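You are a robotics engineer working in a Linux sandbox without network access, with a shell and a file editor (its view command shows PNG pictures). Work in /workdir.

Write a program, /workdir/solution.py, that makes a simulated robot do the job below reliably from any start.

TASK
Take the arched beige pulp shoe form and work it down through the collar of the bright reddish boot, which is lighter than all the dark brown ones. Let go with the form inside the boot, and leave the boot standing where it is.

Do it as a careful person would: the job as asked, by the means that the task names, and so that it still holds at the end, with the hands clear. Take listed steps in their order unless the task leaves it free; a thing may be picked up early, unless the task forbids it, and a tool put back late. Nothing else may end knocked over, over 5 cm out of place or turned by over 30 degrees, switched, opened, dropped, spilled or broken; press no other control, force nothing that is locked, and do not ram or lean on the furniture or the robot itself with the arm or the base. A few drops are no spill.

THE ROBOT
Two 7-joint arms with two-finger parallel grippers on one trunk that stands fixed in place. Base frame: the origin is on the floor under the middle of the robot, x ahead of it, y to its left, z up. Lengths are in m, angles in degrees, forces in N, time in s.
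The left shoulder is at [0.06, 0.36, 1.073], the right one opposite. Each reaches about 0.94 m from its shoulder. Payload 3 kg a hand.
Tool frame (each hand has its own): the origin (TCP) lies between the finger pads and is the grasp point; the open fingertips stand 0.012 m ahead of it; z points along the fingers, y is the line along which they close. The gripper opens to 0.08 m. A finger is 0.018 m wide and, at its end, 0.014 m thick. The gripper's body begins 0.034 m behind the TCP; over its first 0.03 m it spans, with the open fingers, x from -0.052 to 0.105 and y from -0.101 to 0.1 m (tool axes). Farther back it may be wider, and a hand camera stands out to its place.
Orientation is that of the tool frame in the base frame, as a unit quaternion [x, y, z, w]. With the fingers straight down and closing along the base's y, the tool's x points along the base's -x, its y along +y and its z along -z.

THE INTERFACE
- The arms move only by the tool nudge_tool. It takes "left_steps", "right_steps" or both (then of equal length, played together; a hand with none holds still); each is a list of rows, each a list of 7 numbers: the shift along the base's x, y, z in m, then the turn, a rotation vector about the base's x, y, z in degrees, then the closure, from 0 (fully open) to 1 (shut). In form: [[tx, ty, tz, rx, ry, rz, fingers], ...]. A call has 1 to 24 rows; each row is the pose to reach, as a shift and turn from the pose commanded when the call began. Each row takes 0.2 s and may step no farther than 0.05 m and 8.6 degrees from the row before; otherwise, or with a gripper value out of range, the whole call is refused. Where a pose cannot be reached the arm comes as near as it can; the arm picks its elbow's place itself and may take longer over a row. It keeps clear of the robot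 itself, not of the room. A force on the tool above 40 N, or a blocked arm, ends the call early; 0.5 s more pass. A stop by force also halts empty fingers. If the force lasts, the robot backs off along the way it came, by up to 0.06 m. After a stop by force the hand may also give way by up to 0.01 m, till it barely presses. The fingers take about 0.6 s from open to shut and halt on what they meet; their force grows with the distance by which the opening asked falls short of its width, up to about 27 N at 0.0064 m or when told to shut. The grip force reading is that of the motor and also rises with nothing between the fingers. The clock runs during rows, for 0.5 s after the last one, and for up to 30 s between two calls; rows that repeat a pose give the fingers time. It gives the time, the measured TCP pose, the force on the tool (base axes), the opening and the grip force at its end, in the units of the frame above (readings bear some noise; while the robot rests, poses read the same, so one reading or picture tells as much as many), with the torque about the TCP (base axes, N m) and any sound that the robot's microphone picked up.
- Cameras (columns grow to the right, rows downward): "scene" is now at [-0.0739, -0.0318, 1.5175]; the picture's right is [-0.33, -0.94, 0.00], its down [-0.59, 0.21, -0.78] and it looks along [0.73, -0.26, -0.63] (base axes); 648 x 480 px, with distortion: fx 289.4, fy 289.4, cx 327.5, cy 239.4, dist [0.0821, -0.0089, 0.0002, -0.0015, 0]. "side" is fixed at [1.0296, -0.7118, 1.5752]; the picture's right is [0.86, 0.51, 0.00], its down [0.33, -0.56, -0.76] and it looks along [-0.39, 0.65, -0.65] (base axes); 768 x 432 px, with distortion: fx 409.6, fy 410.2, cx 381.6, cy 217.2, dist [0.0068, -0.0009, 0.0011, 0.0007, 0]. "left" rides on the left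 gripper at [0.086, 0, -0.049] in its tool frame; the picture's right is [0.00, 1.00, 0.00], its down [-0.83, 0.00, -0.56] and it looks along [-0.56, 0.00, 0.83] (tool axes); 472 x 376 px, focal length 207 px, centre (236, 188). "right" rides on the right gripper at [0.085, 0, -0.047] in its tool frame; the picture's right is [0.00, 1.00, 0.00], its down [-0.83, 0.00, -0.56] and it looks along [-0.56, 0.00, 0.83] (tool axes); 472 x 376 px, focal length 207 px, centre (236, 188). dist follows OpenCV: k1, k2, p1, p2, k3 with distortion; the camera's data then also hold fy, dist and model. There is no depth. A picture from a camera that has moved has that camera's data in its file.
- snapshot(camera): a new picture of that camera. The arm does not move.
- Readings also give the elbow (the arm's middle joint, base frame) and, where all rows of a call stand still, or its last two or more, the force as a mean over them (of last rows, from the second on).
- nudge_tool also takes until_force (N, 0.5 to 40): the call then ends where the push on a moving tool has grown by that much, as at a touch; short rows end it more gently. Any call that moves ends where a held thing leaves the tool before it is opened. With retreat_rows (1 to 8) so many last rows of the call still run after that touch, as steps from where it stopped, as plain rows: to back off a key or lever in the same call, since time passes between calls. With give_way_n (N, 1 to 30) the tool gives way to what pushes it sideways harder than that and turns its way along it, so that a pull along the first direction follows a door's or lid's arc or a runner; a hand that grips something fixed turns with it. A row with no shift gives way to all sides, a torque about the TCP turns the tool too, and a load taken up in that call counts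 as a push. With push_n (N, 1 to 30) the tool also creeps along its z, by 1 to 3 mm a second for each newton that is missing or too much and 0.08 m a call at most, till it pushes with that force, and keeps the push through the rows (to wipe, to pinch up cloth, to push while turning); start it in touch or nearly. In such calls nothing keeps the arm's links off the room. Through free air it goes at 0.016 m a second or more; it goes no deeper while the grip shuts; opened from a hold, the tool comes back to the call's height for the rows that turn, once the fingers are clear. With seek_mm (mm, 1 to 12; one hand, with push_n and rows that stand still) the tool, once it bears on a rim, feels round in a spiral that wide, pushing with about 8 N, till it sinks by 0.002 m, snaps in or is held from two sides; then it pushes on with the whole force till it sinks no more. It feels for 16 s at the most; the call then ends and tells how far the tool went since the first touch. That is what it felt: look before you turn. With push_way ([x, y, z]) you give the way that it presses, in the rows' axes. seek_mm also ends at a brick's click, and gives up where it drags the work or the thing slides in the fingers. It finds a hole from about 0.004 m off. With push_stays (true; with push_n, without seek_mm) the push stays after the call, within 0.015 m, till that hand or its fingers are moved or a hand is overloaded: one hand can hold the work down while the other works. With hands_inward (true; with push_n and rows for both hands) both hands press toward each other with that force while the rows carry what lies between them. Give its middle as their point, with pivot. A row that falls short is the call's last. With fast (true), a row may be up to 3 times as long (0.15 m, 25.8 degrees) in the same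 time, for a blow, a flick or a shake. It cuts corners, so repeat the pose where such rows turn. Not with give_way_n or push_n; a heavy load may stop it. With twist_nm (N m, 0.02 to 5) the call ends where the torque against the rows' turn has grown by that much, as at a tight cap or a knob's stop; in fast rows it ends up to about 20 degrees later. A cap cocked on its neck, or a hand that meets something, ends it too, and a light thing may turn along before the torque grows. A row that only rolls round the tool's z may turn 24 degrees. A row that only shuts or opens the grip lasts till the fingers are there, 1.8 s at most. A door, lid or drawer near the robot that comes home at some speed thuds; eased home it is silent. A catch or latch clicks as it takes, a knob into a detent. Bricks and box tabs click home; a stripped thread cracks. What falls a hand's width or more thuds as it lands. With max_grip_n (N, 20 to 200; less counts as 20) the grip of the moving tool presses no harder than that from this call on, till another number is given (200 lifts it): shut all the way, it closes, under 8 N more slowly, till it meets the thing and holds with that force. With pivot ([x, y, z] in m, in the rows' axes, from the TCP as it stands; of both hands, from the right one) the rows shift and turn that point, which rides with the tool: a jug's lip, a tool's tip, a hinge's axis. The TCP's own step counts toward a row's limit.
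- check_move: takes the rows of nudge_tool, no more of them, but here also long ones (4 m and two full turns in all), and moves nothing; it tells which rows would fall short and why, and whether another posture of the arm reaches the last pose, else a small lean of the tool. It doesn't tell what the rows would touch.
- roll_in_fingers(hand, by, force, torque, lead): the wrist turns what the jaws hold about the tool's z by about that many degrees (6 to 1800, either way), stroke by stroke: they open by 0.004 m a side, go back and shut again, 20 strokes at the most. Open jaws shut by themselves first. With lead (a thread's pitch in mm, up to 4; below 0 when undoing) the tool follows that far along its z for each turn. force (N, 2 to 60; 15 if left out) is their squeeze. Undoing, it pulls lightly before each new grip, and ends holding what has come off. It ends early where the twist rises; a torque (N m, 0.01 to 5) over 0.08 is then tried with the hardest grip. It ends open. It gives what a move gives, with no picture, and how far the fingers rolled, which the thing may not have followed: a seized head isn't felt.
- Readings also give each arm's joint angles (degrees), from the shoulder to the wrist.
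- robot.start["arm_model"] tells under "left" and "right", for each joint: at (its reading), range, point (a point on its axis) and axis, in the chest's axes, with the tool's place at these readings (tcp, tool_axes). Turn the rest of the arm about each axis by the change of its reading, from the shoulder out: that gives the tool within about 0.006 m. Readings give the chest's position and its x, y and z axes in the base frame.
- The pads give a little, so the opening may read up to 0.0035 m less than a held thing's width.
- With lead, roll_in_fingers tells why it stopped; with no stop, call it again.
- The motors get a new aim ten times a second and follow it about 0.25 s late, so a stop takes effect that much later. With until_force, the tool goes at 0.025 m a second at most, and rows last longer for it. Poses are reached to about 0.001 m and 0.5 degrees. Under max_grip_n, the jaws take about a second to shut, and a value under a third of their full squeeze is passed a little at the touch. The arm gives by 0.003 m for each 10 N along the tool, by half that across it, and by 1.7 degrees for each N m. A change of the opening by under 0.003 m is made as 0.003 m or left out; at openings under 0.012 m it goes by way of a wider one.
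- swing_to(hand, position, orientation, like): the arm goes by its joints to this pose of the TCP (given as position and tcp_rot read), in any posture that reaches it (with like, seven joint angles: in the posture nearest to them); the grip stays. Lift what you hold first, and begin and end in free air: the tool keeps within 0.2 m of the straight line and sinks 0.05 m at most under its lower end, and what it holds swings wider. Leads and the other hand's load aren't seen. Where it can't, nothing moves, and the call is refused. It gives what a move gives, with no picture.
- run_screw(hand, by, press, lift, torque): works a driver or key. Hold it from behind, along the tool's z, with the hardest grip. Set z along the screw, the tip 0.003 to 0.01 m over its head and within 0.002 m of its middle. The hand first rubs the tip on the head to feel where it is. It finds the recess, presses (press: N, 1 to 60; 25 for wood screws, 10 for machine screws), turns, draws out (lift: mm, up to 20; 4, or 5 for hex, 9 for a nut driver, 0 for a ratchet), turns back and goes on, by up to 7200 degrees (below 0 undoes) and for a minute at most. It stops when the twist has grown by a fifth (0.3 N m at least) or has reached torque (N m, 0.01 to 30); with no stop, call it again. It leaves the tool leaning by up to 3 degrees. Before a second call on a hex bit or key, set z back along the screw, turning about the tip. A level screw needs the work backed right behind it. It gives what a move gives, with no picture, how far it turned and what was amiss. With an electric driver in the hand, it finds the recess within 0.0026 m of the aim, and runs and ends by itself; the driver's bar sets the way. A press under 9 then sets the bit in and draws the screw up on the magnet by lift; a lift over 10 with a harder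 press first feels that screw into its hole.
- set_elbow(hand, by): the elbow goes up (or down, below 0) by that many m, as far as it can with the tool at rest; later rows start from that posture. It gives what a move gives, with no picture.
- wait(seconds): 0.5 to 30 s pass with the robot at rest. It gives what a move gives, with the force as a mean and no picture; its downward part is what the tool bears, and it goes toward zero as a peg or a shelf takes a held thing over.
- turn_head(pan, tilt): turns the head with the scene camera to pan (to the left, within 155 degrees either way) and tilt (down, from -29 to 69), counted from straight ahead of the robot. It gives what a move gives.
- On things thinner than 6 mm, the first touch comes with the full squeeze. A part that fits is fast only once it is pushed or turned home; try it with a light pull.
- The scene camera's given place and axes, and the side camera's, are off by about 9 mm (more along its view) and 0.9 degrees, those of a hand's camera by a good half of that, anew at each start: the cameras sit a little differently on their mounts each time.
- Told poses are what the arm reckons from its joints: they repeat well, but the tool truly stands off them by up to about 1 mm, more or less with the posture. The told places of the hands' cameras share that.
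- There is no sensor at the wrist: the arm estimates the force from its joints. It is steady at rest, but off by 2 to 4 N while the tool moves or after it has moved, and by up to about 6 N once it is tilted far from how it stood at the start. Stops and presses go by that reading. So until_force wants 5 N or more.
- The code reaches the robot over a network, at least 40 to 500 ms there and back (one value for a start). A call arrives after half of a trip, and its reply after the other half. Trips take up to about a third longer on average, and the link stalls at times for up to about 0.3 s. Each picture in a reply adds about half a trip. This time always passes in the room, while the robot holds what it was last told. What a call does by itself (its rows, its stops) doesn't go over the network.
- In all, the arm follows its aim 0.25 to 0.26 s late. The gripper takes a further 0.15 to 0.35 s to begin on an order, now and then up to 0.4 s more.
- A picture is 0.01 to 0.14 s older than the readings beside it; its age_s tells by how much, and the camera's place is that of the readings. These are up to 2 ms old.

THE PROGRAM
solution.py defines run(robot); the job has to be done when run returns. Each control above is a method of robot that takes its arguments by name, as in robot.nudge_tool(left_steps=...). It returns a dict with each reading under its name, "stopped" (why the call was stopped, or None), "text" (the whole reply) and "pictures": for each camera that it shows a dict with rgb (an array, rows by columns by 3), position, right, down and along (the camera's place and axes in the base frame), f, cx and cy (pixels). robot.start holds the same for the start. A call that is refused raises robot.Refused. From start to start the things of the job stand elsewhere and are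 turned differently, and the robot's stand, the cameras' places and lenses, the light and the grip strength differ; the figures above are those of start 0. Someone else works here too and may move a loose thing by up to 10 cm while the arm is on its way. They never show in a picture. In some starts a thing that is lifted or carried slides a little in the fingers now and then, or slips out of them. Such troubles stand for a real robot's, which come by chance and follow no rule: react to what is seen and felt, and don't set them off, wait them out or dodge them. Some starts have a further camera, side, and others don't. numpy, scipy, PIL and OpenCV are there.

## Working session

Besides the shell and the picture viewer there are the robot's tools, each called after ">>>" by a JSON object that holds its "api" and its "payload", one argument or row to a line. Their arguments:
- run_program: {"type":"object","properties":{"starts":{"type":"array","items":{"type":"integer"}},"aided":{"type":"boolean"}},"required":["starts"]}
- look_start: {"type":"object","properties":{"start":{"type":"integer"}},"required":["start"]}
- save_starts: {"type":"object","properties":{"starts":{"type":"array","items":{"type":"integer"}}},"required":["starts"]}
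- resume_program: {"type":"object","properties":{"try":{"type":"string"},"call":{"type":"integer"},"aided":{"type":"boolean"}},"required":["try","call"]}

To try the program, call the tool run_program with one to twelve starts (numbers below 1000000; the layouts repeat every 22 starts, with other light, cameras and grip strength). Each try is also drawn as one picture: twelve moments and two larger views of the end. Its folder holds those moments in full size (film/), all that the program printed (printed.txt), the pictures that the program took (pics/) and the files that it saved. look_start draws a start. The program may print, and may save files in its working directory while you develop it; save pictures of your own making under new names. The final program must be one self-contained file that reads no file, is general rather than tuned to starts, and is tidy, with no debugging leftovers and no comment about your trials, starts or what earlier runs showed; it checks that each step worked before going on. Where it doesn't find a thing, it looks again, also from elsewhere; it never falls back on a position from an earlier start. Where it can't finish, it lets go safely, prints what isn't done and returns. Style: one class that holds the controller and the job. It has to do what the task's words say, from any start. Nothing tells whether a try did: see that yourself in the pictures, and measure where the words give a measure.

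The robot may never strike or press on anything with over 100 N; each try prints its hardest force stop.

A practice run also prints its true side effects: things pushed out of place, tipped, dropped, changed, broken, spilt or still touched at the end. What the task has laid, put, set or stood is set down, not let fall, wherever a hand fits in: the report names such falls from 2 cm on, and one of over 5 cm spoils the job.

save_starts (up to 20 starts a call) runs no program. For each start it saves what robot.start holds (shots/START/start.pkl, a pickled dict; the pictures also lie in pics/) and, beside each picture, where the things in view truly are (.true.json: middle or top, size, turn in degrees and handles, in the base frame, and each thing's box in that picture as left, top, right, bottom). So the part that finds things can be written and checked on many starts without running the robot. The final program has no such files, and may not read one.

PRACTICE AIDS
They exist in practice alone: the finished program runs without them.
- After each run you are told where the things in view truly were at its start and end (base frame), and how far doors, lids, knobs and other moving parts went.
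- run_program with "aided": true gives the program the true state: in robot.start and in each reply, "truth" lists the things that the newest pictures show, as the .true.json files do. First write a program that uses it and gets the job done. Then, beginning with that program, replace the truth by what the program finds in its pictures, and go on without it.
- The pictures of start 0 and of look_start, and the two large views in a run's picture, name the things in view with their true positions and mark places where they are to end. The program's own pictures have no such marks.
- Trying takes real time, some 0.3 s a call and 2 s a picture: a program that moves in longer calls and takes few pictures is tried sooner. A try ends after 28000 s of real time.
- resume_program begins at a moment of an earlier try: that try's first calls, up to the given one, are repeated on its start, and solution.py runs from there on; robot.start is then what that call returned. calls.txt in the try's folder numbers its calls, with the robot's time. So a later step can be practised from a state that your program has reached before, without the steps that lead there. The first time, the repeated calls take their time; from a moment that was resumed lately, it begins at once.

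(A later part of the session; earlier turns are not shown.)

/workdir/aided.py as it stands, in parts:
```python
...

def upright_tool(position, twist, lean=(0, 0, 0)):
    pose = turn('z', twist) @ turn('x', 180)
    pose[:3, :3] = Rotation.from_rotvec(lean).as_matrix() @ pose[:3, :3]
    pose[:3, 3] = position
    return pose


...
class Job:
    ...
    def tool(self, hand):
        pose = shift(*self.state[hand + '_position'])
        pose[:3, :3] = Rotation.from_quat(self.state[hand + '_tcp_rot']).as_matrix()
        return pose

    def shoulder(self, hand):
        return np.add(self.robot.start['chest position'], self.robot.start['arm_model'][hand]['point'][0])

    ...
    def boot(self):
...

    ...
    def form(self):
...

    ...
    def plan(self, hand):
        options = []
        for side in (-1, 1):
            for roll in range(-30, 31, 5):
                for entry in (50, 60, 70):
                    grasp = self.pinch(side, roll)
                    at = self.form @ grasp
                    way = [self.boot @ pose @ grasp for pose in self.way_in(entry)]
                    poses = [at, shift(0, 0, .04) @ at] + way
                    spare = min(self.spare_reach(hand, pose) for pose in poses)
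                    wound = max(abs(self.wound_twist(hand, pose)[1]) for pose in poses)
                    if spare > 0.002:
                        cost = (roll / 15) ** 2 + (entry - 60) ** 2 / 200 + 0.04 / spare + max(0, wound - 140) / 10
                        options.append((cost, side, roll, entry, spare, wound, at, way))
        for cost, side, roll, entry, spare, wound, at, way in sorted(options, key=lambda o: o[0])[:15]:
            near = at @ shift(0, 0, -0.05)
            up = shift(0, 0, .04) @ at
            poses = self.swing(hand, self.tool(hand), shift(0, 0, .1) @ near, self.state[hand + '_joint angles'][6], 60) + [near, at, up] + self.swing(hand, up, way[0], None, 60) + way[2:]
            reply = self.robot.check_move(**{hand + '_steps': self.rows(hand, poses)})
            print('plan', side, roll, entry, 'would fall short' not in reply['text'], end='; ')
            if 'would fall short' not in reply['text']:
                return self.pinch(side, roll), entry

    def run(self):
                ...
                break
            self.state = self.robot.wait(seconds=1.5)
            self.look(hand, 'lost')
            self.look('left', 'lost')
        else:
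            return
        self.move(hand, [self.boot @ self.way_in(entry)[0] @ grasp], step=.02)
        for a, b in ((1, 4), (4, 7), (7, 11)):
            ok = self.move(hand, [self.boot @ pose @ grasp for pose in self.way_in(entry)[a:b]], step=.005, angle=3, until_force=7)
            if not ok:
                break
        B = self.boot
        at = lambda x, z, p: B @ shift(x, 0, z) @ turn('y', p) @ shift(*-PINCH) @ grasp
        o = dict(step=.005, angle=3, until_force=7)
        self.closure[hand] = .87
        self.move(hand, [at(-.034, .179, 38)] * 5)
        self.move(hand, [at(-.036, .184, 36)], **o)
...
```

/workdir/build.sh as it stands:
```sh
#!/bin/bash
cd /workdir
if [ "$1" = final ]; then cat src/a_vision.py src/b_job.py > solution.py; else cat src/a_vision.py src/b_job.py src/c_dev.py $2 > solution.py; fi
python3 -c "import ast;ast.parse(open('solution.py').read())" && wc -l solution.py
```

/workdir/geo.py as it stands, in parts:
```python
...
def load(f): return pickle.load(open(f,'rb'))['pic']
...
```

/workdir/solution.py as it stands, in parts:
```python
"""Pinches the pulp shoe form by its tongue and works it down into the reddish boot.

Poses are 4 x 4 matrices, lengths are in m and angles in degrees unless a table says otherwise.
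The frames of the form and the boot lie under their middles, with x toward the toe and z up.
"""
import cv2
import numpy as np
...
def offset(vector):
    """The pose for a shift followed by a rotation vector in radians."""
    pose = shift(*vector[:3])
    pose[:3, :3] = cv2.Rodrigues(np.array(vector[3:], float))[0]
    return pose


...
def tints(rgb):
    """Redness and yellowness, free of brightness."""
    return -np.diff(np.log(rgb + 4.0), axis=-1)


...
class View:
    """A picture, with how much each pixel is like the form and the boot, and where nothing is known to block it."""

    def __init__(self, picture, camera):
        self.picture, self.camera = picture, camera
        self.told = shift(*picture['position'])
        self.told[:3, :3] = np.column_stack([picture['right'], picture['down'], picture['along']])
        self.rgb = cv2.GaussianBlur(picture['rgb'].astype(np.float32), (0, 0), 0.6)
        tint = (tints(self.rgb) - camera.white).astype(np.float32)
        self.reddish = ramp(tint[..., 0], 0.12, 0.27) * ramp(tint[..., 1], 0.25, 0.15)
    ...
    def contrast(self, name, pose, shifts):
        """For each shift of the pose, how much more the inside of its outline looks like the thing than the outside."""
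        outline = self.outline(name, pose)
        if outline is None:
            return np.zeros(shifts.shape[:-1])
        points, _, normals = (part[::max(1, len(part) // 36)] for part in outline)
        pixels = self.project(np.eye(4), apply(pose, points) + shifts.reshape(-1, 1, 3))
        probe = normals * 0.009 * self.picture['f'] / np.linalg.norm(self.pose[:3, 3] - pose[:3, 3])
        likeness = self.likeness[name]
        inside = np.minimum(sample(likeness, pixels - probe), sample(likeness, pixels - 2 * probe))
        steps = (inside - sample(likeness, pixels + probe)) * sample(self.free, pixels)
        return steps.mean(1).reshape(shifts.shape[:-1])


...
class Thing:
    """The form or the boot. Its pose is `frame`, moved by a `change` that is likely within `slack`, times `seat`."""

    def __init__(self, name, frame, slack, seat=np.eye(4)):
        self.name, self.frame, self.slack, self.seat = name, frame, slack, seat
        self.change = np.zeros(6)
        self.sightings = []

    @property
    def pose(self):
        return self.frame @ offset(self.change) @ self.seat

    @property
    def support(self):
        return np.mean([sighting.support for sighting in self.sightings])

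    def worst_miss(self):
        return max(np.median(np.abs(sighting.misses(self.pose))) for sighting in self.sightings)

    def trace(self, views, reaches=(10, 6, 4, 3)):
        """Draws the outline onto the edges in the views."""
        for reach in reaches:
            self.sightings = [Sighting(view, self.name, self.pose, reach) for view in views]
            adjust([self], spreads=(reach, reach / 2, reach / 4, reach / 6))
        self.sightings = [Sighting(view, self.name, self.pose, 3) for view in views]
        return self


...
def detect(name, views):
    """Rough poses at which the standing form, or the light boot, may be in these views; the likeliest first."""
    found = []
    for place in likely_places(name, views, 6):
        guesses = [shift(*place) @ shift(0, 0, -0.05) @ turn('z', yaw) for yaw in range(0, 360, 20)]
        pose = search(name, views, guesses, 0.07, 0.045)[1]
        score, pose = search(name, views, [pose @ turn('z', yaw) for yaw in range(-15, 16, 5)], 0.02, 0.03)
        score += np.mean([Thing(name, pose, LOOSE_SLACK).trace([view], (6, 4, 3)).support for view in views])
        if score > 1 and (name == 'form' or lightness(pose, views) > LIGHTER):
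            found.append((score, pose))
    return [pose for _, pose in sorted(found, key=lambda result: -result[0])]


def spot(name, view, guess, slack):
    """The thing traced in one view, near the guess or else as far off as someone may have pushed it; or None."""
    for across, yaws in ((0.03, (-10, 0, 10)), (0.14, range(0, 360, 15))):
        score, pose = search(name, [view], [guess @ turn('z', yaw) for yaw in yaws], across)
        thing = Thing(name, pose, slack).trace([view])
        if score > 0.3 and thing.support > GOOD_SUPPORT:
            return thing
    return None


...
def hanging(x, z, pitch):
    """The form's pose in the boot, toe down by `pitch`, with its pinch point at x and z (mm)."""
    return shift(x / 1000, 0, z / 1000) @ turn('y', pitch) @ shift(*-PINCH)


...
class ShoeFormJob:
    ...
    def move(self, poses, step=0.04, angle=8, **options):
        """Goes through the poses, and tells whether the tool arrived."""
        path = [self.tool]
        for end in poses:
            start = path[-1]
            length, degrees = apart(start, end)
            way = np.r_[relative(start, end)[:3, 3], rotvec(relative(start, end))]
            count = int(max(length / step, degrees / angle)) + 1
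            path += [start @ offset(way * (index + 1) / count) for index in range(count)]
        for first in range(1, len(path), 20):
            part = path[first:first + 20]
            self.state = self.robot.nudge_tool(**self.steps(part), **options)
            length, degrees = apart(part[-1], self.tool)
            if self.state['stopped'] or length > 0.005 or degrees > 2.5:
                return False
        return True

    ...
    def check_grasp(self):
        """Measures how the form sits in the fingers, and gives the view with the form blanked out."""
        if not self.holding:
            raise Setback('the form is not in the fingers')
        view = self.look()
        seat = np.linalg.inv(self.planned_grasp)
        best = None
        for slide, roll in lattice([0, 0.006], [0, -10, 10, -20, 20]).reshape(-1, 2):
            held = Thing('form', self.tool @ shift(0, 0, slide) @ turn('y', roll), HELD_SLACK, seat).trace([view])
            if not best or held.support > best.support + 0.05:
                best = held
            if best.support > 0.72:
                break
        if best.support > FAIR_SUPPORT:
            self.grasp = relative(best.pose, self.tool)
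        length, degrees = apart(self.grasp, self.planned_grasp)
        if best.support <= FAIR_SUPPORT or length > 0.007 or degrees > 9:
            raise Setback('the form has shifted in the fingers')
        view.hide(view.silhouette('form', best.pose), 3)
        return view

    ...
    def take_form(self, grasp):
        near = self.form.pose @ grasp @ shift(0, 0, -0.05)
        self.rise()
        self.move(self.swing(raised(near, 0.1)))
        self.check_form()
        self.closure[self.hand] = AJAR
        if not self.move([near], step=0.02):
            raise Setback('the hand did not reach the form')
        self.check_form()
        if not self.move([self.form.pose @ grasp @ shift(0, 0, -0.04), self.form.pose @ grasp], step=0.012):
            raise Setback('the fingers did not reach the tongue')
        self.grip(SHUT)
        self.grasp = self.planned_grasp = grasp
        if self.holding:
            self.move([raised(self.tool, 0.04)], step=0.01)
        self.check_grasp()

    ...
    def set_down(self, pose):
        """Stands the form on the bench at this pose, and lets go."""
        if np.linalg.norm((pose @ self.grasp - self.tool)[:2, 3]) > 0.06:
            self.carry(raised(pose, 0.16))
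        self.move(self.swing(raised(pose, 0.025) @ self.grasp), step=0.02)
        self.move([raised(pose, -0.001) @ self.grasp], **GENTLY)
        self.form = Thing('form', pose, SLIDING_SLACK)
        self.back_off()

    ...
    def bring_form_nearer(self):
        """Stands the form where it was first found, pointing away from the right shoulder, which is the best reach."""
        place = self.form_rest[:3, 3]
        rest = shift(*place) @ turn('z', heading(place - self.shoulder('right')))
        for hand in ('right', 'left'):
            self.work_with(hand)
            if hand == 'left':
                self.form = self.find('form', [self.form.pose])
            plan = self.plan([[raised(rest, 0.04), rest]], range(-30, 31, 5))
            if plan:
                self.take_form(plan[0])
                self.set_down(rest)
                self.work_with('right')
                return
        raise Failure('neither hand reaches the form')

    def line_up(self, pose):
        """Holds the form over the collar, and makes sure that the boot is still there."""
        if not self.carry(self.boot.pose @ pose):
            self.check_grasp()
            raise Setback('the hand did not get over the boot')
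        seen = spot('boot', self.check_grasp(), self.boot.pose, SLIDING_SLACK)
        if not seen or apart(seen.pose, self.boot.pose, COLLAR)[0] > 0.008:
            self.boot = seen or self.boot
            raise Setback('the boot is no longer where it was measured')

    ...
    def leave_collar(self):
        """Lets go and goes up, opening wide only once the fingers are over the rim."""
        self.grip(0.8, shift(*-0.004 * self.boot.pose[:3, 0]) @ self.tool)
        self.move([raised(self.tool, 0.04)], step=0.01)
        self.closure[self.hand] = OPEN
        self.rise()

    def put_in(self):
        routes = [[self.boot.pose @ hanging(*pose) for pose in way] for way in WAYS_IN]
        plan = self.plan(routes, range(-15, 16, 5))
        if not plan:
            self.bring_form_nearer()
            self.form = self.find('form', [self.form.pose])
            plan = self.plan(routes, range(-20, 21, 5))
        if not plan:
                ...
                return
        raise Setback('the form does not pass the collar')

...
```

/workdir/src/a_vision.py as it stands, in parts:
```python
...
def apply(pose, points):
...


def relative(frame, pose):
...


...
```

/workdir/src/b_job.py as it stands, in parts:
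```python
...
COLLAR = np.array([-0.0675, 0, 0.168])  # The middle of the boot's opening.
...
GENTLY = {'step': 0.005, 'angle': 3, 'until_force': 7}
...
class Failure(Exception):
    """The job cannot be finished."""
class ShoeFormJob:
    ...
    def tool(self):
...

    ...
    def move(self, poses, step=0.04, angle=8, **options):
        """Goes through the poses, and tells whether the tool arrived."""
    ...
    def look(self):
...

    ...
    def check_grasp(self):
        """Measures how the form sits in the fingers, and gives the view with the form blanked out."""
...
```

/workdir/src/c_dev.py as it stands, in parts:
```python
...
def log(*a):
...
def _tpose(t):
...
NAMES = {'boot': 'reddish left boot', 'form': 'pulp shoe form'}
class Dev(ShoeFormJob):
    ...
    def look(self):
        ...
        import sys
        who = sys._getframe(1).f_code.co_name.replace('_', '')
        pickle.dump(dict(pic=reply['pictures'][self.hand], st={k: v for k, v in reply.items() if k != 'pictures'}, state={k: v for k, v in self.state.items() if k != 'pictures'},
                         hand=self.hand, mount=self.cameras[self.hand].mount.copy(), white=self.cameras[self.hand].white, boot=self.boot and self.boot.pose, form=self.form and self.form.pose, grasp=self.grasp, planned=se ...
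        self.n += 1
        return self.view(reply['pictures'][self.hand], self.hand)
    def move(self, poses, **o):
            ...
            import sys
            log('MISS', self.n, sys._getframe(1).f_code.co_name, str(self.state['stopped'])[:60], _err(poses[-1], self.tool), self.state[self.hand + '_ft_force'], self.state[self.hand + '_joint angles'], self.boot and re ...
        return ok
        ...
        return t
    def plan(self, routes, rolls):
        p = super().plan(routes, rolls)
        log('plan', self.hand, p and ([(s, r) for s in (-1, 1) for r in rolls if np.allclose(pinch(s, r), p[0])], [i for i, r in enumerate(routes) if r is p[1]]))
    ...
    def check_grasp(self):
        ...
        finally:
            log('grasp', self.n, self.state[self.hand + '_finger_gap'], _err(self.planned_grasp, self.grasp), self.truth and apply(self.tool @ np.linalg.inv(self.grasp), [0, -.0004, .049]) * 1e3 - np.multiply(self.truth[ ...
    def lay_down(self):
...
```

View /workdir/runs/021_start1016/film.png

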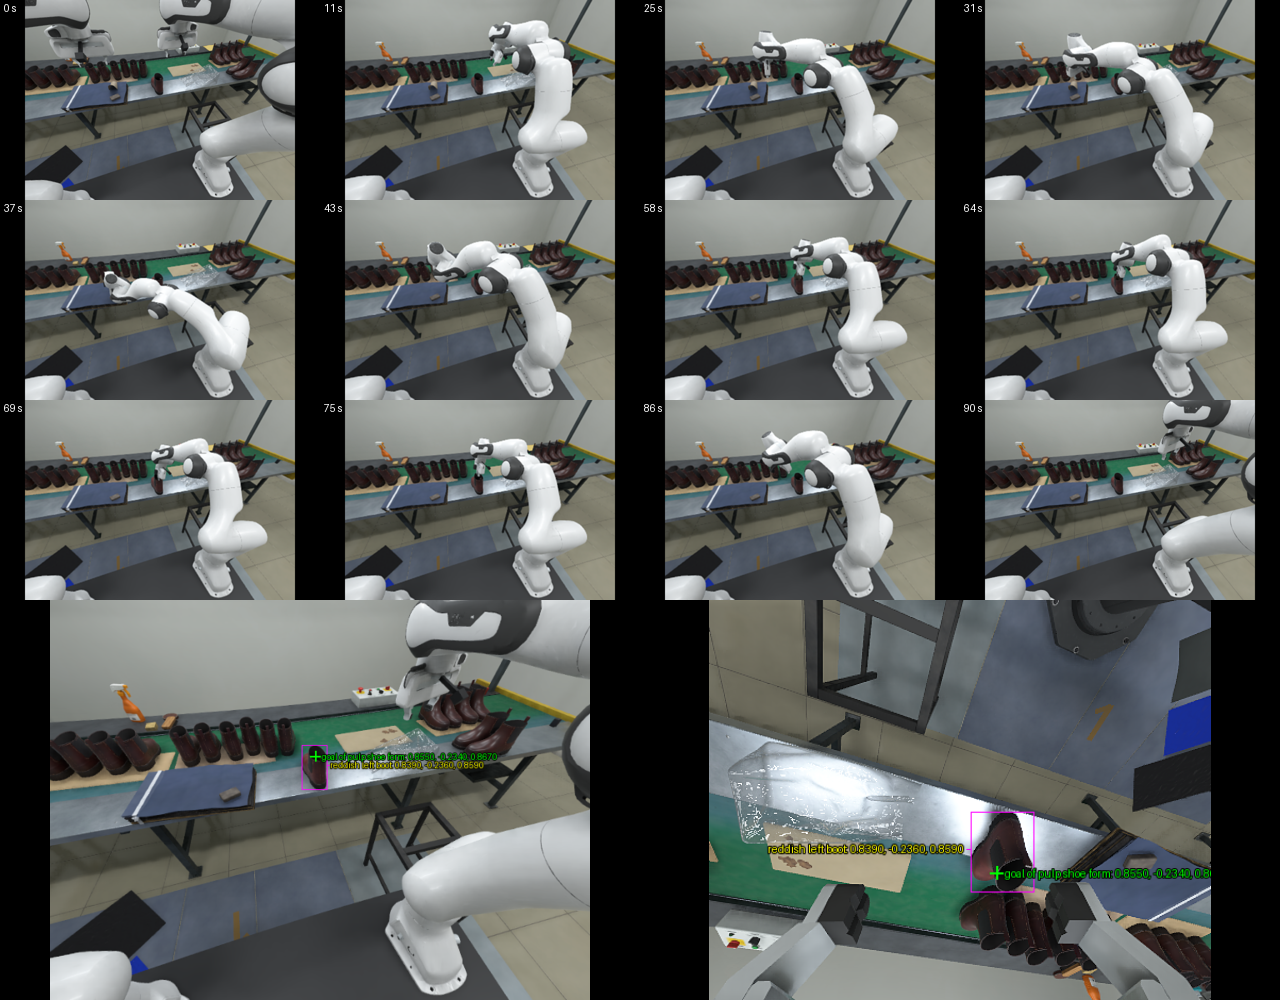

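```bash
cd /workdir; cat > src/d_lat.py <<'E'


class Lat(Dev):
    def work_in(self, way):
        poses = [pose @ self.grasp for pose in way]
        self.move(poses[:2], **GENTLY); self.check_grasp()
        poses = [pose @ self.grasp for pose in way]
        self.move(poses[2:4], **GENTLY); self.look()
        TB = _tpose(self.truth[NAMES['boot']]); c = self.truth[NAMES['form']]['centre']; FC = [0, -.0011, .049]
        inb = lambda p: apply(np.linalg.inv(TB), p) * 1e3
        log('LAT', 'true-aim', inb(c) - 1e3 * apply(relative(self.boot.pose, way[3]), FC), 'collar err', inb(apply(self.boot.pose, COLLAR)) - COLLAR * 1e3,
            'held err', inb(apply(self.tool @ np.linalg.inv(self.grasp), FC)) - inb(c), 'nominal err', inb(apply(self.tool @ np.linalg.inv(self.planned_grasp), FC)) - inb(c),
            'tool err', inb(self.tool[:3, 3]) - inb(poses[3][:3, 3]), 'yaw', self.truth[NAMES['form']]['yaw'] - self.truth[NAMES['boot']]['yaw'])
        ok = self.move(poses[4:], **GENTLY)
        log('PASS', ok)
        raise Failure('')


def run(robot):
    Lat(robot).run()
E
./build.sh dev src/d_lat.py
```

```text
893 solution.py
```

>>> {"api": "run_program", "payload": {
  "starts": [1013,1014,1018,1001,1008,1009,1011,1015],
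  "aided": true
}}

```text
start 1013: the program ran to its end; ended at 67 s after 34 calls; force stops 0; side effects: form held is still touched; picture: runs/022_start1013/film.png
truly, at the start (base frame, m): pulp shoe form middle [0.762, 0.186, 0.864], turned -2.0 degrees; reddish left boot middle [0.659, -0.206, 0.859], turned 87.0 degrees
truly, at the end (base frame, m): pulp shoe form middle [0.656, -0.204, 0.865], turned 87.0 degrees; reddish left boot middle [0.658, -0.207, 0.859], turned 85.0 degrees; crepe rubber block middle [0.609, 0.171, 0.827], turned -66.0 degrees; dark right boot middle [1.075, -0.145, 0.853], turned -10.0 degrees
Not done:

start 1014: the program ran to its end; ended at 58 s after 33 calls; force stops 0; side effects: form held is still touched; picture: runs/022_start1014/film.png
truly, at the start (base frame, m): pulp shoe form middle [0.862, 0.136, 0.864], turned -2.0 degrees; reddish left boot middle [0.797, -0.132, 0.859], turned 16.0 degrees; crepe rubber block middle [0.709, 0.121, 0.827], turned -66.0 degrees; wrapping sheet middle [0.81, 0.233, 0.816], its own corners [[0.678, 0.46, 0.818], [0.636, 0.055, 0.817], [0.934, 0.014, 0.818], [0.977, 0.419, 0.816]], 100% lying open
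truly, at the end (base frame, m): pulp shoe form middle [0.767, -0.139, 0.935], turned 16.0 degrees; reddish left boot middle [0.797, -0.132, 0.859], turned 16.0 degrees; crepe rubber block middle [0.709, 0.121, 0.827], turned -66.0 degrees; wrapping sheet middle [0.81, 0.233, 0.816], its own corners [[0.678, 0.46, 0.818], [0.636, 0.055, 0.817], [0.934, 0.014, 0.818], [0.977, 0.419, 0.816]], 100% lying open
Not done:

start 1018: the program ran to its end; ended at 54 s after 33 calls; force stops 0; side effects: form held is still touched; picture: runs/022_start1018/film.png
truly, at the start (base frame, m): pulp shoe form middle [0.812, 0.136, 0.864], turned -2.0 degrees; reddish left boot middle [0.795, -0.209, 0.859], turned -49.0 degrees; crepe rubber block middle [0.659, 0.122, 0.827], turned -66.0 degrees; wrapping sheet middle [0.76, 0.234, 0.816], its own corners [[0.628, 0.46, 0.818], [0.586, 0.055, 0.817], [0.884, 0.014, 0.818], [0.927, 0.419, 0.816]], 100% lying open; tied sheet bundle middle [0.757, 0.267, 0.787], turned -96.0 degrees
truly, at the end (base frame, m): pulp shoe form middle [0.776, -0.184, 0.935], turned -49.0 degrees; reddish left boot middle [0.795, -0.209, 0.859], turned -50.0 degrees; crepe rubber block middle [0.659, 0.122, 0.827], turned -66.0 degrees; dark right boot middle [1.125, -0.195, 0.853], turned -10.0 degrees; dark left boot middle [1.126, -0.089, 0.857], turned 1.0 degrees
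Not done:

start 1001: the program ran to its end; ended at 64 s after 35 calls; force stops 0; side effects: form held is still touched; picture: runs/022_start1001/film.png
truly, at the start (base frame, m): pulp shoe form middle [0.812, 0.086, 0.864], turned -2.0 degrees; reddish left boot middle [0.737, -0.254, 0.859], turned 145.0 degrees; crepe rubber block middle [0.659, 0.072, 0.827], turned -66.0 degrees
truly, at the end (base frame, m): pulp shoe form middle [0.733, -0.252, 0.869], turned 145.0 degrees; reddish left boot middle [0.737, -0.254, 0.859], turned 145.0 degrees; crepe rubber block middle [0.659, 0.072, 0.827], turned -66.0 degrees; dark right boot middle [1.125, -0.245, 0.853], turned -10.0 degrees; dark left boot middle [1.126, -0.139, 0.857], turned 1.0 degrees
Not done:

start 1008: the program ran to its end; ended at 66 s after 34 calls; force stops 0; side effects: form held is still touched; picture: runs/022_start1008/film.png
truly, at the start (base frame, m): pulp shoe form middle [0.812, 0.136, 0.864], turned -2.0 degrees; reddish left boot middle [0.765, -0.251, 0.859], turned 64.0 degrees; crepe rubber block middle [0.659, 0.121, 0.827], turned -66.0 degrees; wrapping sheet middle [0.76, 0.233, 0.816], its own corners [[0.628, 0.46, 0.818], [0.586, 0.055, 0.817], [0.884, 0.014, 0.818], [0.927, 0.419, 0.816]], 100% lying open
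truly, at the end (base frame, m): pulp shoe form middle [0.763, -0.248, 0.867], turned 64.0 degrees; reddish left boot middle [0.764, -0.252, 0.859], turned 63.0 degrees; dark right boot middle [1.125, -0.195, 0.853], turned -10.0 degrees; crepe rubber block middle [0.659, 0.121, 0.827], turned -66.0 degrees; dark left boot middle [1.126, -0.089, 0.857], turned 1.0 degrees
Not done:

start 1009: the program ran to its end; ended at 57 s after 34 calls; force stops 0; side effects: form held is still touched; picture: runs/022_start1009/film.png
truly, at the start (base frame, m): pulp shoe form middle [0.762, 0.186, 0.864], turned -2.0 degrees; reddish left boot middle [0.689, -0.234, 0.859], turned -18.0 degrees; crepe rubber block middle [0.609, 0.172, 0.827], turned -66.0 degrees
truly, at the end (base frame, m): pulp shoe form middle [0.691, -0.235, 0.867], turned -18.0 degrees; reddish left boot middle [0.689, -0.234, 0.859], turned -18.0 degrees; crepe rubber block middle [0.609, 0.172, 0.827], turned -66.0 degrees; dark right boot middle [1.075, -0.145, 0.853], turned -10.0 degrees
Not done:

start 1011: the program ran to its end; ended at 66 s after 35 calls; force stops 0; side effects: form held is still touched; picture: runs/022_start1011/film.png
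truly, at the start (base frame, m): pulp shoe form middle [0.762, 0.086, 0.864], turned -2.0 degrees; reddish left boot middle [0.746, -0.191, 0.859], turned -131.0 degrees; wrapping sheet middle [0.71, 0.184, 0.816], its own corners [[0.578, 0.41, 0.818], [0.536, 0.005, 0.817], [0.834, -0.036, 0.818], [0.877, 0.369, 0.816]], 100% lying open; crepe rubber block middle [0.609, 0.072, 0.827], turned -66.0 degrees; tied sheet bundle middle [0.707, 0.217, 0.787], turned -96.0 degrees
truly, at the end (base frame, m): pulp shoe form middle [0.745, -0.193, 0.867], turned -130.0 degrees; reddish left boot middle [0.746, -0.19, 0.859], turned -131.0 degrees; crepe rubber block middle [0.609, 0.072, 0.827], turned -66.0 degrees; dark left boot middle [1.076, -0.139, 0.857], turned 1.0 degrees; dark right boot middle [1.075, -0.245, 0.853], turned -10.0 degrees; wrapping sheet middle [0.71, 0.184, 0.816], its own corners [[0.578, 0.41, 0.818], [0.536, 0.005, 0.817], [0.834, -0.036, 0.818], [0.877, 0.369, 0.816]], 100% lying open; dark right boot middle [1.125, -0.032, 0.857], turned 3.0 degrees; tied sheet bundle middle [0.707, 0.217, 0.787], turned -96.0 degrees; cardboard pad middle [1.028, 0.109, 0.757], turned -89.0 degrees; dark left boot middle [1.094, 0.075, 0.857], turned 11.0 degrees
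Not done:

start 1015: the program ran to its end; ended at 62 s after 35 calls; force stops 0; side effects: form held is still touched; picture: runs/022_start1015/film.png
truly, at the start (base frame, m): pulp shoe form middle [0.812, 0.136, 0.864], turned -2.0 degrees; reddish left boot middle [0.802, -0.246, 0.859], turned -124.0 degrees; crepe rubber block middle [0.659, 0.122, 0.827], turned -66.0 degrees; wrapping sheet middle [0.76, 0.234, 0.816], its own corners [[0.628, 0.46, 0.818], [0.586, 0.055, 0.817], [0.884, 0.014, 0.818], [0.927, 0.419, 0.816]], 100% lying open
truly, at the end (base frame, m): pulp shoe form middle [0.804, -0.249, 0.868], turned -124.0 degrees; reddish left boot middle [0.803, -0.245, 0.859], turned -124.0 degrees; dark right boot middle [1.125, -0.195, 0.853], turned -10.0 degrees; dark left boot middle [1.126, -0.089, 0.857], turned 1.0 degrees; crepe rubber block middle [0.659, 0.122, 0.827], turned -66.0 degrees; dark right boot middle [1.175, 0.018, 0.857], turned 3.0 degrees
Not done:
```

```bash
cd /workdir; for d in runs/022_*; do echo -n "${d: -4} "; grep -E "LAT|PASS" $d/log.txt | tr '\n' ' '; echo; done
```

```text
1001 LAT true-aim [2. 0.5 1.3] collar err [ 0.5 -0.4 -0.2] held err [-1.7 -0.9 -1. ] nominal err [-0.5 0.2 -0.2] tool err [0. 0. 0.5] yaw 0.0 PASS True 
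1008 LAT true-aim [-1.8 2.1 -0.7] collar err [-2. -0.6 -0.1] held err [-1.3 -2.7 0.2] nominal err [-1.5 -1.9 -0.4] tool err [-0.8 -0.1 -0.4] yaw 0.0 PASS True 
1009 LAT true-aim [ 0.5 0. -0.7] collar err [ 0.1 -0.3 -0.6] held err [-0.1 -0.4 -0. ] nominal err [-0.2 -0.6 0.3] tool err [ 0. 0. -0.] yaw 1.0 PASS True 
1011 LAT true-aim [ 0.2 -1.3 0.3] collar err [-0.5 -2.3 -0.6] held err [ 0. -0.4 -0.1] nominal err [0.5 0.5 0.2] tool err [0.5 0. 0.8] yaw 1.0 PASS True 
1013 LAT true-aim [-1.6 2.2 -2.7] collar err [-1.6 -0.5 0.3] held err [-0.2 -3.4 2.9] nominal err [-0.4 -1.9 0.2] tool err [-0.3 -0. -0.2] yaw 0.0 PASS True 
1014 LAT true-aim [-0.7 1.1 -0.7] collar err [-0.5 0.1 0.4] held err [ 0.1 -0.8 1. ] nominal err [-0.8 0.9 0.3] tool err [-0.4 0.1 -0.3] yaw 1.0 PASS False 
1015 LAT true-aim [-2.9 1.7 0.5] collar err [-1.3 -0.1 1.8] held err [ 1.5 -1.9 1.5] nominal err [ 0.3 -0.5 1.5] tool err [ 0.4 -0.  0. ] yaw -1.0 PASS True 
1018 LAT true-aim [-0.6 2.8 0.3] collar err [-0.8 -0.4 0.5] held err [ 0.4 -2.6 1.1] nominal err [-0.4 -1.2 -0.5] tool err [0.3 0.4 0.8] yaw 0.0 PASS False 
```

```bash
cd /workdir; mkdir -p old; cp -r src old/src1; cp tl.py old/; cat > src/a_vision.py <<'E'
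"""Pinches the pulp shoe form by its tongue and works it down into the reddish boot.

Both things are found by fitting the outlines of their shapes to the hand cameras' pictures.
Poses are 4 x 4 matrices, lengths are in m and angles in degrees unless a table says otherwise.
The frames of the form and the boot lie under their middles, with x toward the toe and z up.
"""
from types import SimpleNamespace

import cv2
import numpy as np
from numpy.lib.stride_tricks import sliding_window_view
from scipy.interpolate import CubicSpline
from scipy.ndimage import gaussian_filter1d, maximum_filter
from scipy.spatial import cKDTree
from scipy.spatial.transform import Rotation


# Poses

def shift(x, y, z):
    pose = np.eye(4)
    pose[:3, 3] = x, y, z
    return pose


def turn(axis, degrees):
    pose = np.eye(4)
    pose[:3, :3] = Rotation.from_euler(axis, degrees, degrees=True).as_matrix()
    return pose


def offset(vector):
    """The pose for a shift followed by a rotation vector in radians."""
    pose = shift(*vector[:3])
    pose[:3, :3] = cv2.Rodrigues(np.array(vector[3:], float))[0]
    return pose


def raised(pose, height):
    return shift(0, 0, height) @ pose


def apply(pose, points):
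    return np.asarray(points) @ pose[:3, :3].T + pose[:3, 3]


def relative(frame, pose):
    return np.linalg.solve(frame, pose)


def rotvec(pose):
    return Rotation.from_matrix(pose[:3, :3]).as_rotvec()


def heading(vector):
    return np.degrees(np.arctan2(vector[1], vector[0]))


def distance(first, second, point=(0, 0, 0)):
    return np.linalg.norm(apply(first, point) - apply(second, point))


def angle(first, second):
    return np.degrees(np.linalg.norm(rotvec(relative(first, second))))


def leaning_tool(position, twist, lean=(0, 0, 0)):
    """The tool pointing down, twisted about the vertical and then leant by a level rotation vector."""
    return offset([*position, *lean]) @ turn('z', twist) @ turn('x', 180)


def twist_and_lean(pose):
    axis = np.cross([0, 0, -1], pose[:3, 2])
    lean = axis / max(np.linalg.norm(axis), 1e-9) * np.arccos(np.clip(-pose[2, 2], -1, 1))
    return heading(Rotation.from_rotvec(-lean).apply(pose[:3, 0])), lean


def lattice(*axes):
    return np.stack(np.meshgrid(*axes, indexing='ij'), -1)


def ramp(values, low, high):
    return np.clip((values - low) / (high - low), 0, 1)


# Shapes

# Arches of the form from tongue to toe (mm): foot x, ridge x, half width, ridge z, foot z, two exponents.
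FORM_ARCHES = [
    [-24.4, -80.0, 32.0, 94.5, 2.7, 0.49, 0.79],
    [-23.1, -61.0, 33.9, 76.5, 4.2, 0.33, 0.85],
    [-16.1, -38.1, 33.2, 62.5, 2.9, 0.41, 0.88],
    [-4.3, -5.7, 32.0, 50.1, 2.7, 0.50, 0.91],
    [12.9, 29.6, 30.7, 42.4, 3.0, 0.59, 0.92],
    [33.7, 60.3, 29.2, 35.0, 4.0, 0.60, 0.88],
    [65.4, 75.6, 26.1, 23.0, 5.8, 0.60, 0.85],
    [75.8, 80.9, 19.0, 12.6, 8.2, 0.61, 0.84]]
# Rings of the boot from sole to rim (mm): z, back x, front x, half width, taper, middle y, skew, exponent.
BOOT_RINGS = [
    [0.0, -126.2, 110.6, 43.4, 0.30, 1.4, -6.3, 0.75],
    [12.0, -129.7, 127.8, 47.4, 0.27, 0.9, -6.5, 0.76],
    [26.0, -131.2, 131.8, 46.6, 0.24, 0.4, -6.6, 0.77],
    [42.0, -129.5, 129.3, 43.6, 0.20, 0.0, -6.4, 0.79],
    [56.0, -131.8, 120.0, 42.8, 0.16, 0.2, -5.1, 0.80],
    [68.0, -132.0, 85.1, 38.8, 0.10, 0.3, -2.7, 0.83],
    [80.0, -130.2, 43.4, 37.9, 0.03, 0.1, -0.9, 0.86],
    [98.0, -126.6, 14.5, 39.4, 0.00, -0.2, 0.0, 0.89],
    [120.0, -123.5, -0.7, 39.2, 0.00, -0.3, 0.1, 0.92],
    [145.0, -124.4, -6.3, 39.2, 0.00, -0.2, 0.1, 0.93],
    [165.2, -128.0, -6.7, 38.3, 0.00, -0.2, -0.1, 0.93]]
PINCH = np.array([-0.0705, 0, 0.0835])  # Where the form's tongue is pinched.
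COLLAR = np.array([-0.0675, 0, 0.168])  # The middle of the boot's opening.
# Corners of a finger in the tool's frame, with y counted from its pad.
FINGER = np.array([(side * x, y, z) for side in (-1, 1) for x, y, z in (
    (9, 0, 12), (9, 11, 12), (9, 0, -8), (26, 28, -26), (26, 6, -50), (26, 34, -50))]) / 1000


def power(values, exponent):
    return np.sign(values) * np.abs(values) ** exponent


def loft(table, count):
    spline = CubicSpline(np.arange(len(table)), table, bc_type='natural')
    return spline(np.linspace(0, len(table) - 1, count)).T[:, :, None]


def form_surface():
    foot_x, ridge_x, width, ridge_z, foot_z, sweep, exponent = loft(FORM_ARCHES, 29)
    across = np.linspace(-np.pi / 2, np.pi / 2, 41)
    around = (np.pi / 2 * np.sin(across) + across) / 2
    rise = np.abs(np.cos(around)) ** exponent
    return np.stack([foot_x + (ridge_x - foot_x) * rise ** sweep, width * power(np.sin(around), exponent),
                     foot_z + (ridge_z - foot_z) * rise], -1) / 1000


def boot_surface():
    z, back, front, width, taper, middle, skew, exponent = loft(BOOT_RINGS, 31)
    around = np.linspace(0, 2 * np.pi, 61)
    along, across = power(np.cos(around), exponent), power(np.sin(around), exponent)
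    return np.stack([(back + front + (front - back) * along) / 2,
                     width * across * (1 + taper * along) + middle + skew * along,
                     z + ramp(z, 120, z[-1]) * (1.6 * along + 7.9 * along ** 2)], -1) / 1000


SURFACES = {'form': form_surface(), 'boot': boot_surface()}
LOWEST_EDGE = {'form': -0.01, 'boot': 0.014}  # The lugs and the shadow of the sole give no clean outline.


# Pictures

def tints(rgb):
    """Redness and yellowness, free of brightness."""
    return -np.diff(np.log(rgb + 4.0), axis=-1)


def new_camera(picture):
    """What all pictures of a hand's camera share: the error of its given place, and its tint on the grey fingers."""
    fingers = picture['rgb'][345:372, np.r_[30:130, 350:450]].astype(float)
    grey = (np.abs(tints(fingers)).max(-1) < 0.22) & (fingers[..., 1] >= np.median(fingers[..., 1]))
    return SimpleNamespace(mount=np.zeros(6), white=np.median(tints(fingers)[grey], 0) if grey.any() else 0)


def new_view(picture, camera):
    """A picture, with how much each pixel is like the form and the boot, and where nothing is known to block it."""
    told = shift(*picture['position'])
    told[:3, :3] = np.column_stack([picture['right'], picture['down'], picture['along']])
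    rgb = cv2.GaussianBlur(picture['rgb'].astype(np.float32), (0, 0), 0.6)
    redness, yellowness = cv2.split((tints(rgb) - camera.white).astype(np.float32))
    reddish = ramp(redness, 0.12, 0.27) * ramp(yellowness, 0.25, 0.15)
    likeness = {'form': ramp(np.hypot(redness - 0.094, 0.75 * (yellowness - 0.105)), 0.09, 0.04),
                'boot': np.maximum(reddish, ramp(rgb.max(2), 71, 41))}
    return SimpleNamespace(camera=camera, told=told, focal=picture['f'], centre=[picture['cx'], picture['cy']], rgb=rgb,
                           reddish=reddish, likeness=likeness, free=np.pad(np.ones_like(reddish[3:-3, 3:-3]), 3))


def project(view, pose, points):
    points = apply(relative(view.told @ offset(view.camera.mount), pose), points)
    return points[..., :2] / np.maximum(points[..., 2:], 0.02) * view.focal + view.centre


def sample(image, pixels):
    rows = (pixels - 0.5).reshape(len(pixels), -1, 2).astype(np.float32)
    values = cv2.remap(image, rows, None, cv2.INTER_LINEAR, borderMode=cv2.BORDER_REPLICATE)
    return values.reshape(pixels.shape[:-1] + image.shape[2:])


def hull(view, pose, points):
    corners = cv2.convexHull(project(view, pose, points).reshape(-1, 2).astype(np.int32))
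    return cv2.fillConvexPoly(np.zeros(view.free.shape, np.uint8), corners, 1)


def hide(view, mask, margin):
    view.free[cv2.dilate(mask, np.ones((2 * margin + 1, 2 * margin + 1), np.uint8)) > 0] = 0


def silhouette(view, name, pose, scale=1):
    corners = np.round((project(view, pose, SURFACES[name]) * scale - 0.5) * 16).astype(np.int32)
    quads = np.stack([corners[:-1, :-1], corners[1:, :-1], corners[1:, 1:], corners[:-1, 1:]], 2)
    mask = np.zeros(np.multiply(view.free.shape, scale), np.uint8)
    for quad in quads.reshape(-1, 4, 2):
        cv2.fillConvexPoly(mask, quad, 1, 8, 4)
    return mask


def outline(view, name, pose):
    """The shape's points on its outline, their pixels and the outward normals there; None if out of view."""
    contours = cv2.findContours(silhouette(view, name, pose, 3), cv2.RETR_EXTERNAL, cv2.CHAIN_APPROX_NONE)[0]
    if not contours or max(map(len, contours)) < 60:
        return None
    curve = gaussian_filter1d(max(contours, key=len)[:, 0].astype(float), 3, axis=0, mode='wrap')
    normals = (np.roll(curve, -4, 0) - np.roll(curve, 4, 0))[::6, ::-1] * [-1, 1]
    pixels = (curve[::6] + 0.5) / 3
    points = SURFACES[name].reshape(-1, 3)
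    nearest = cKDTree(project(view, pose, points)).query(pixels)[1]
    return points[nearest], pixels, normals / (np.linalg.norm(normals, axis=1, keepdims=True) + 1e-9)


# Fitting shapes to pictures

def sigmas(*millimetres_and_degrees):
    return np.array(millimetres_and_degrees) * np.repeat([0.001, np.pi / 180], 3)


# How far a pose is likely to be off, along and about its own axes.
CAMERA_SLACK = sigmas(6, 6, 10, 0.6, 0.6, 0.6)
STANDING_SLACK = {'boot': sigmas(100, 100, 100, 0.2, 0.2, 60), 'form': sigmas(100, 100, 100, 1, 1, 60)}
SLIDING_SLACK = sigmas(100, 100, 0.3, 0.05, 0.05, 60)
LOOSE_SLACK = sigmas(20, 20, 20, 2, 2, 10)
HELD_SLACK = sigmas(1, 0.7, 2, 2, 4, 1.5)
# Shares of a visible outline that lie on edges in the picture.
FAIR_SUPPORT, GOOD_SUPPORT, SURE_SUPPORT = 0.42, 0.55, 0.72
LIGHTER = 1.3  # The wanted boot against the dark ones.


def sight(view, name, pose, reach):
    """Matches the outline at this pose to edges within `reach` pixels; `support` tells how well it lies on them."""
    traced = outline(view, name, pose)
    if traced is None:
        return SimpleNamespace(view=view, points=np.zeros((0, 3)), normals=0, targets=0, support=0)
    points, pixels, normals = traced
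    steps = np.arange(-reach - 6, reach + 6.1, 0.5)
    lines = pixels[:, None] + steps[:, None] * normals[:, None]
    slopes = np.linalg.norm(gaussian_filter1d(sample(view.rgb, lines), 1.5, axis=1, order=1), axis=2)
    windows = sliding_window_view(sample(view.likeness[name], lines), 25, axis=1)
    borders = windows[..., :11].max(2) - windows[..., 16:21].mean(2)
    before, here, after = slopes[:, 11:-13], slopes[:, 12:-12], slopes[:, 13:-11]
    steps, free = steps[12:-12], sample(view.free, lines[:, 12:-12]) > 0.5
    worth = (here > before) * (here >= after) * (borders > 0.45) * free * borders * here
    best = np.arange(len(points)), (worth * np.exp(-0.5 * (steps / reach) ** 2)).argmax(1)
    found = steps[best[1]] + (after - before)[best] / np.maximum(4 * (2 * here - before - after)[best], 1e-6)
    visible = free[:, len(steps) // 2] & (points[:, 2] > LOWEST_EDGE[name])
    keep = visible & (worth[best] > 1.5)
    return SimpleNamespace(view=view, points=points[keep], normals=normals[keep],
                           targets=(project(view, pose, points) + found[:, None] * normals)[keep],
                           support=(np.abs(found[keep]) < 1.4).sum() / max(visible.sum(), 25))


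def new_thing(frame, slack, seat=np.eye(4), sightings=()):
    """The form or the boot. Its pose is `frame`, moved by a `change` that is likely within `slack`, times `seat`."""
    return SimpleNamespace(frame=frame, slack=slack, seat=seat, change=np.zeros(6), pose=frame @ seat,
                           sightings=list(sightings), support=0)


def adjust(things, camera=None, spreads=(2, 1, 0.6, 0.6)):
    """Robust least squares for the things' poses, and for the camera's mount if given, from all their sightings."""
    def misses():
        for thing in things:
            thing.pose = thing.frame @ offset(thing.change) @ thing.seat
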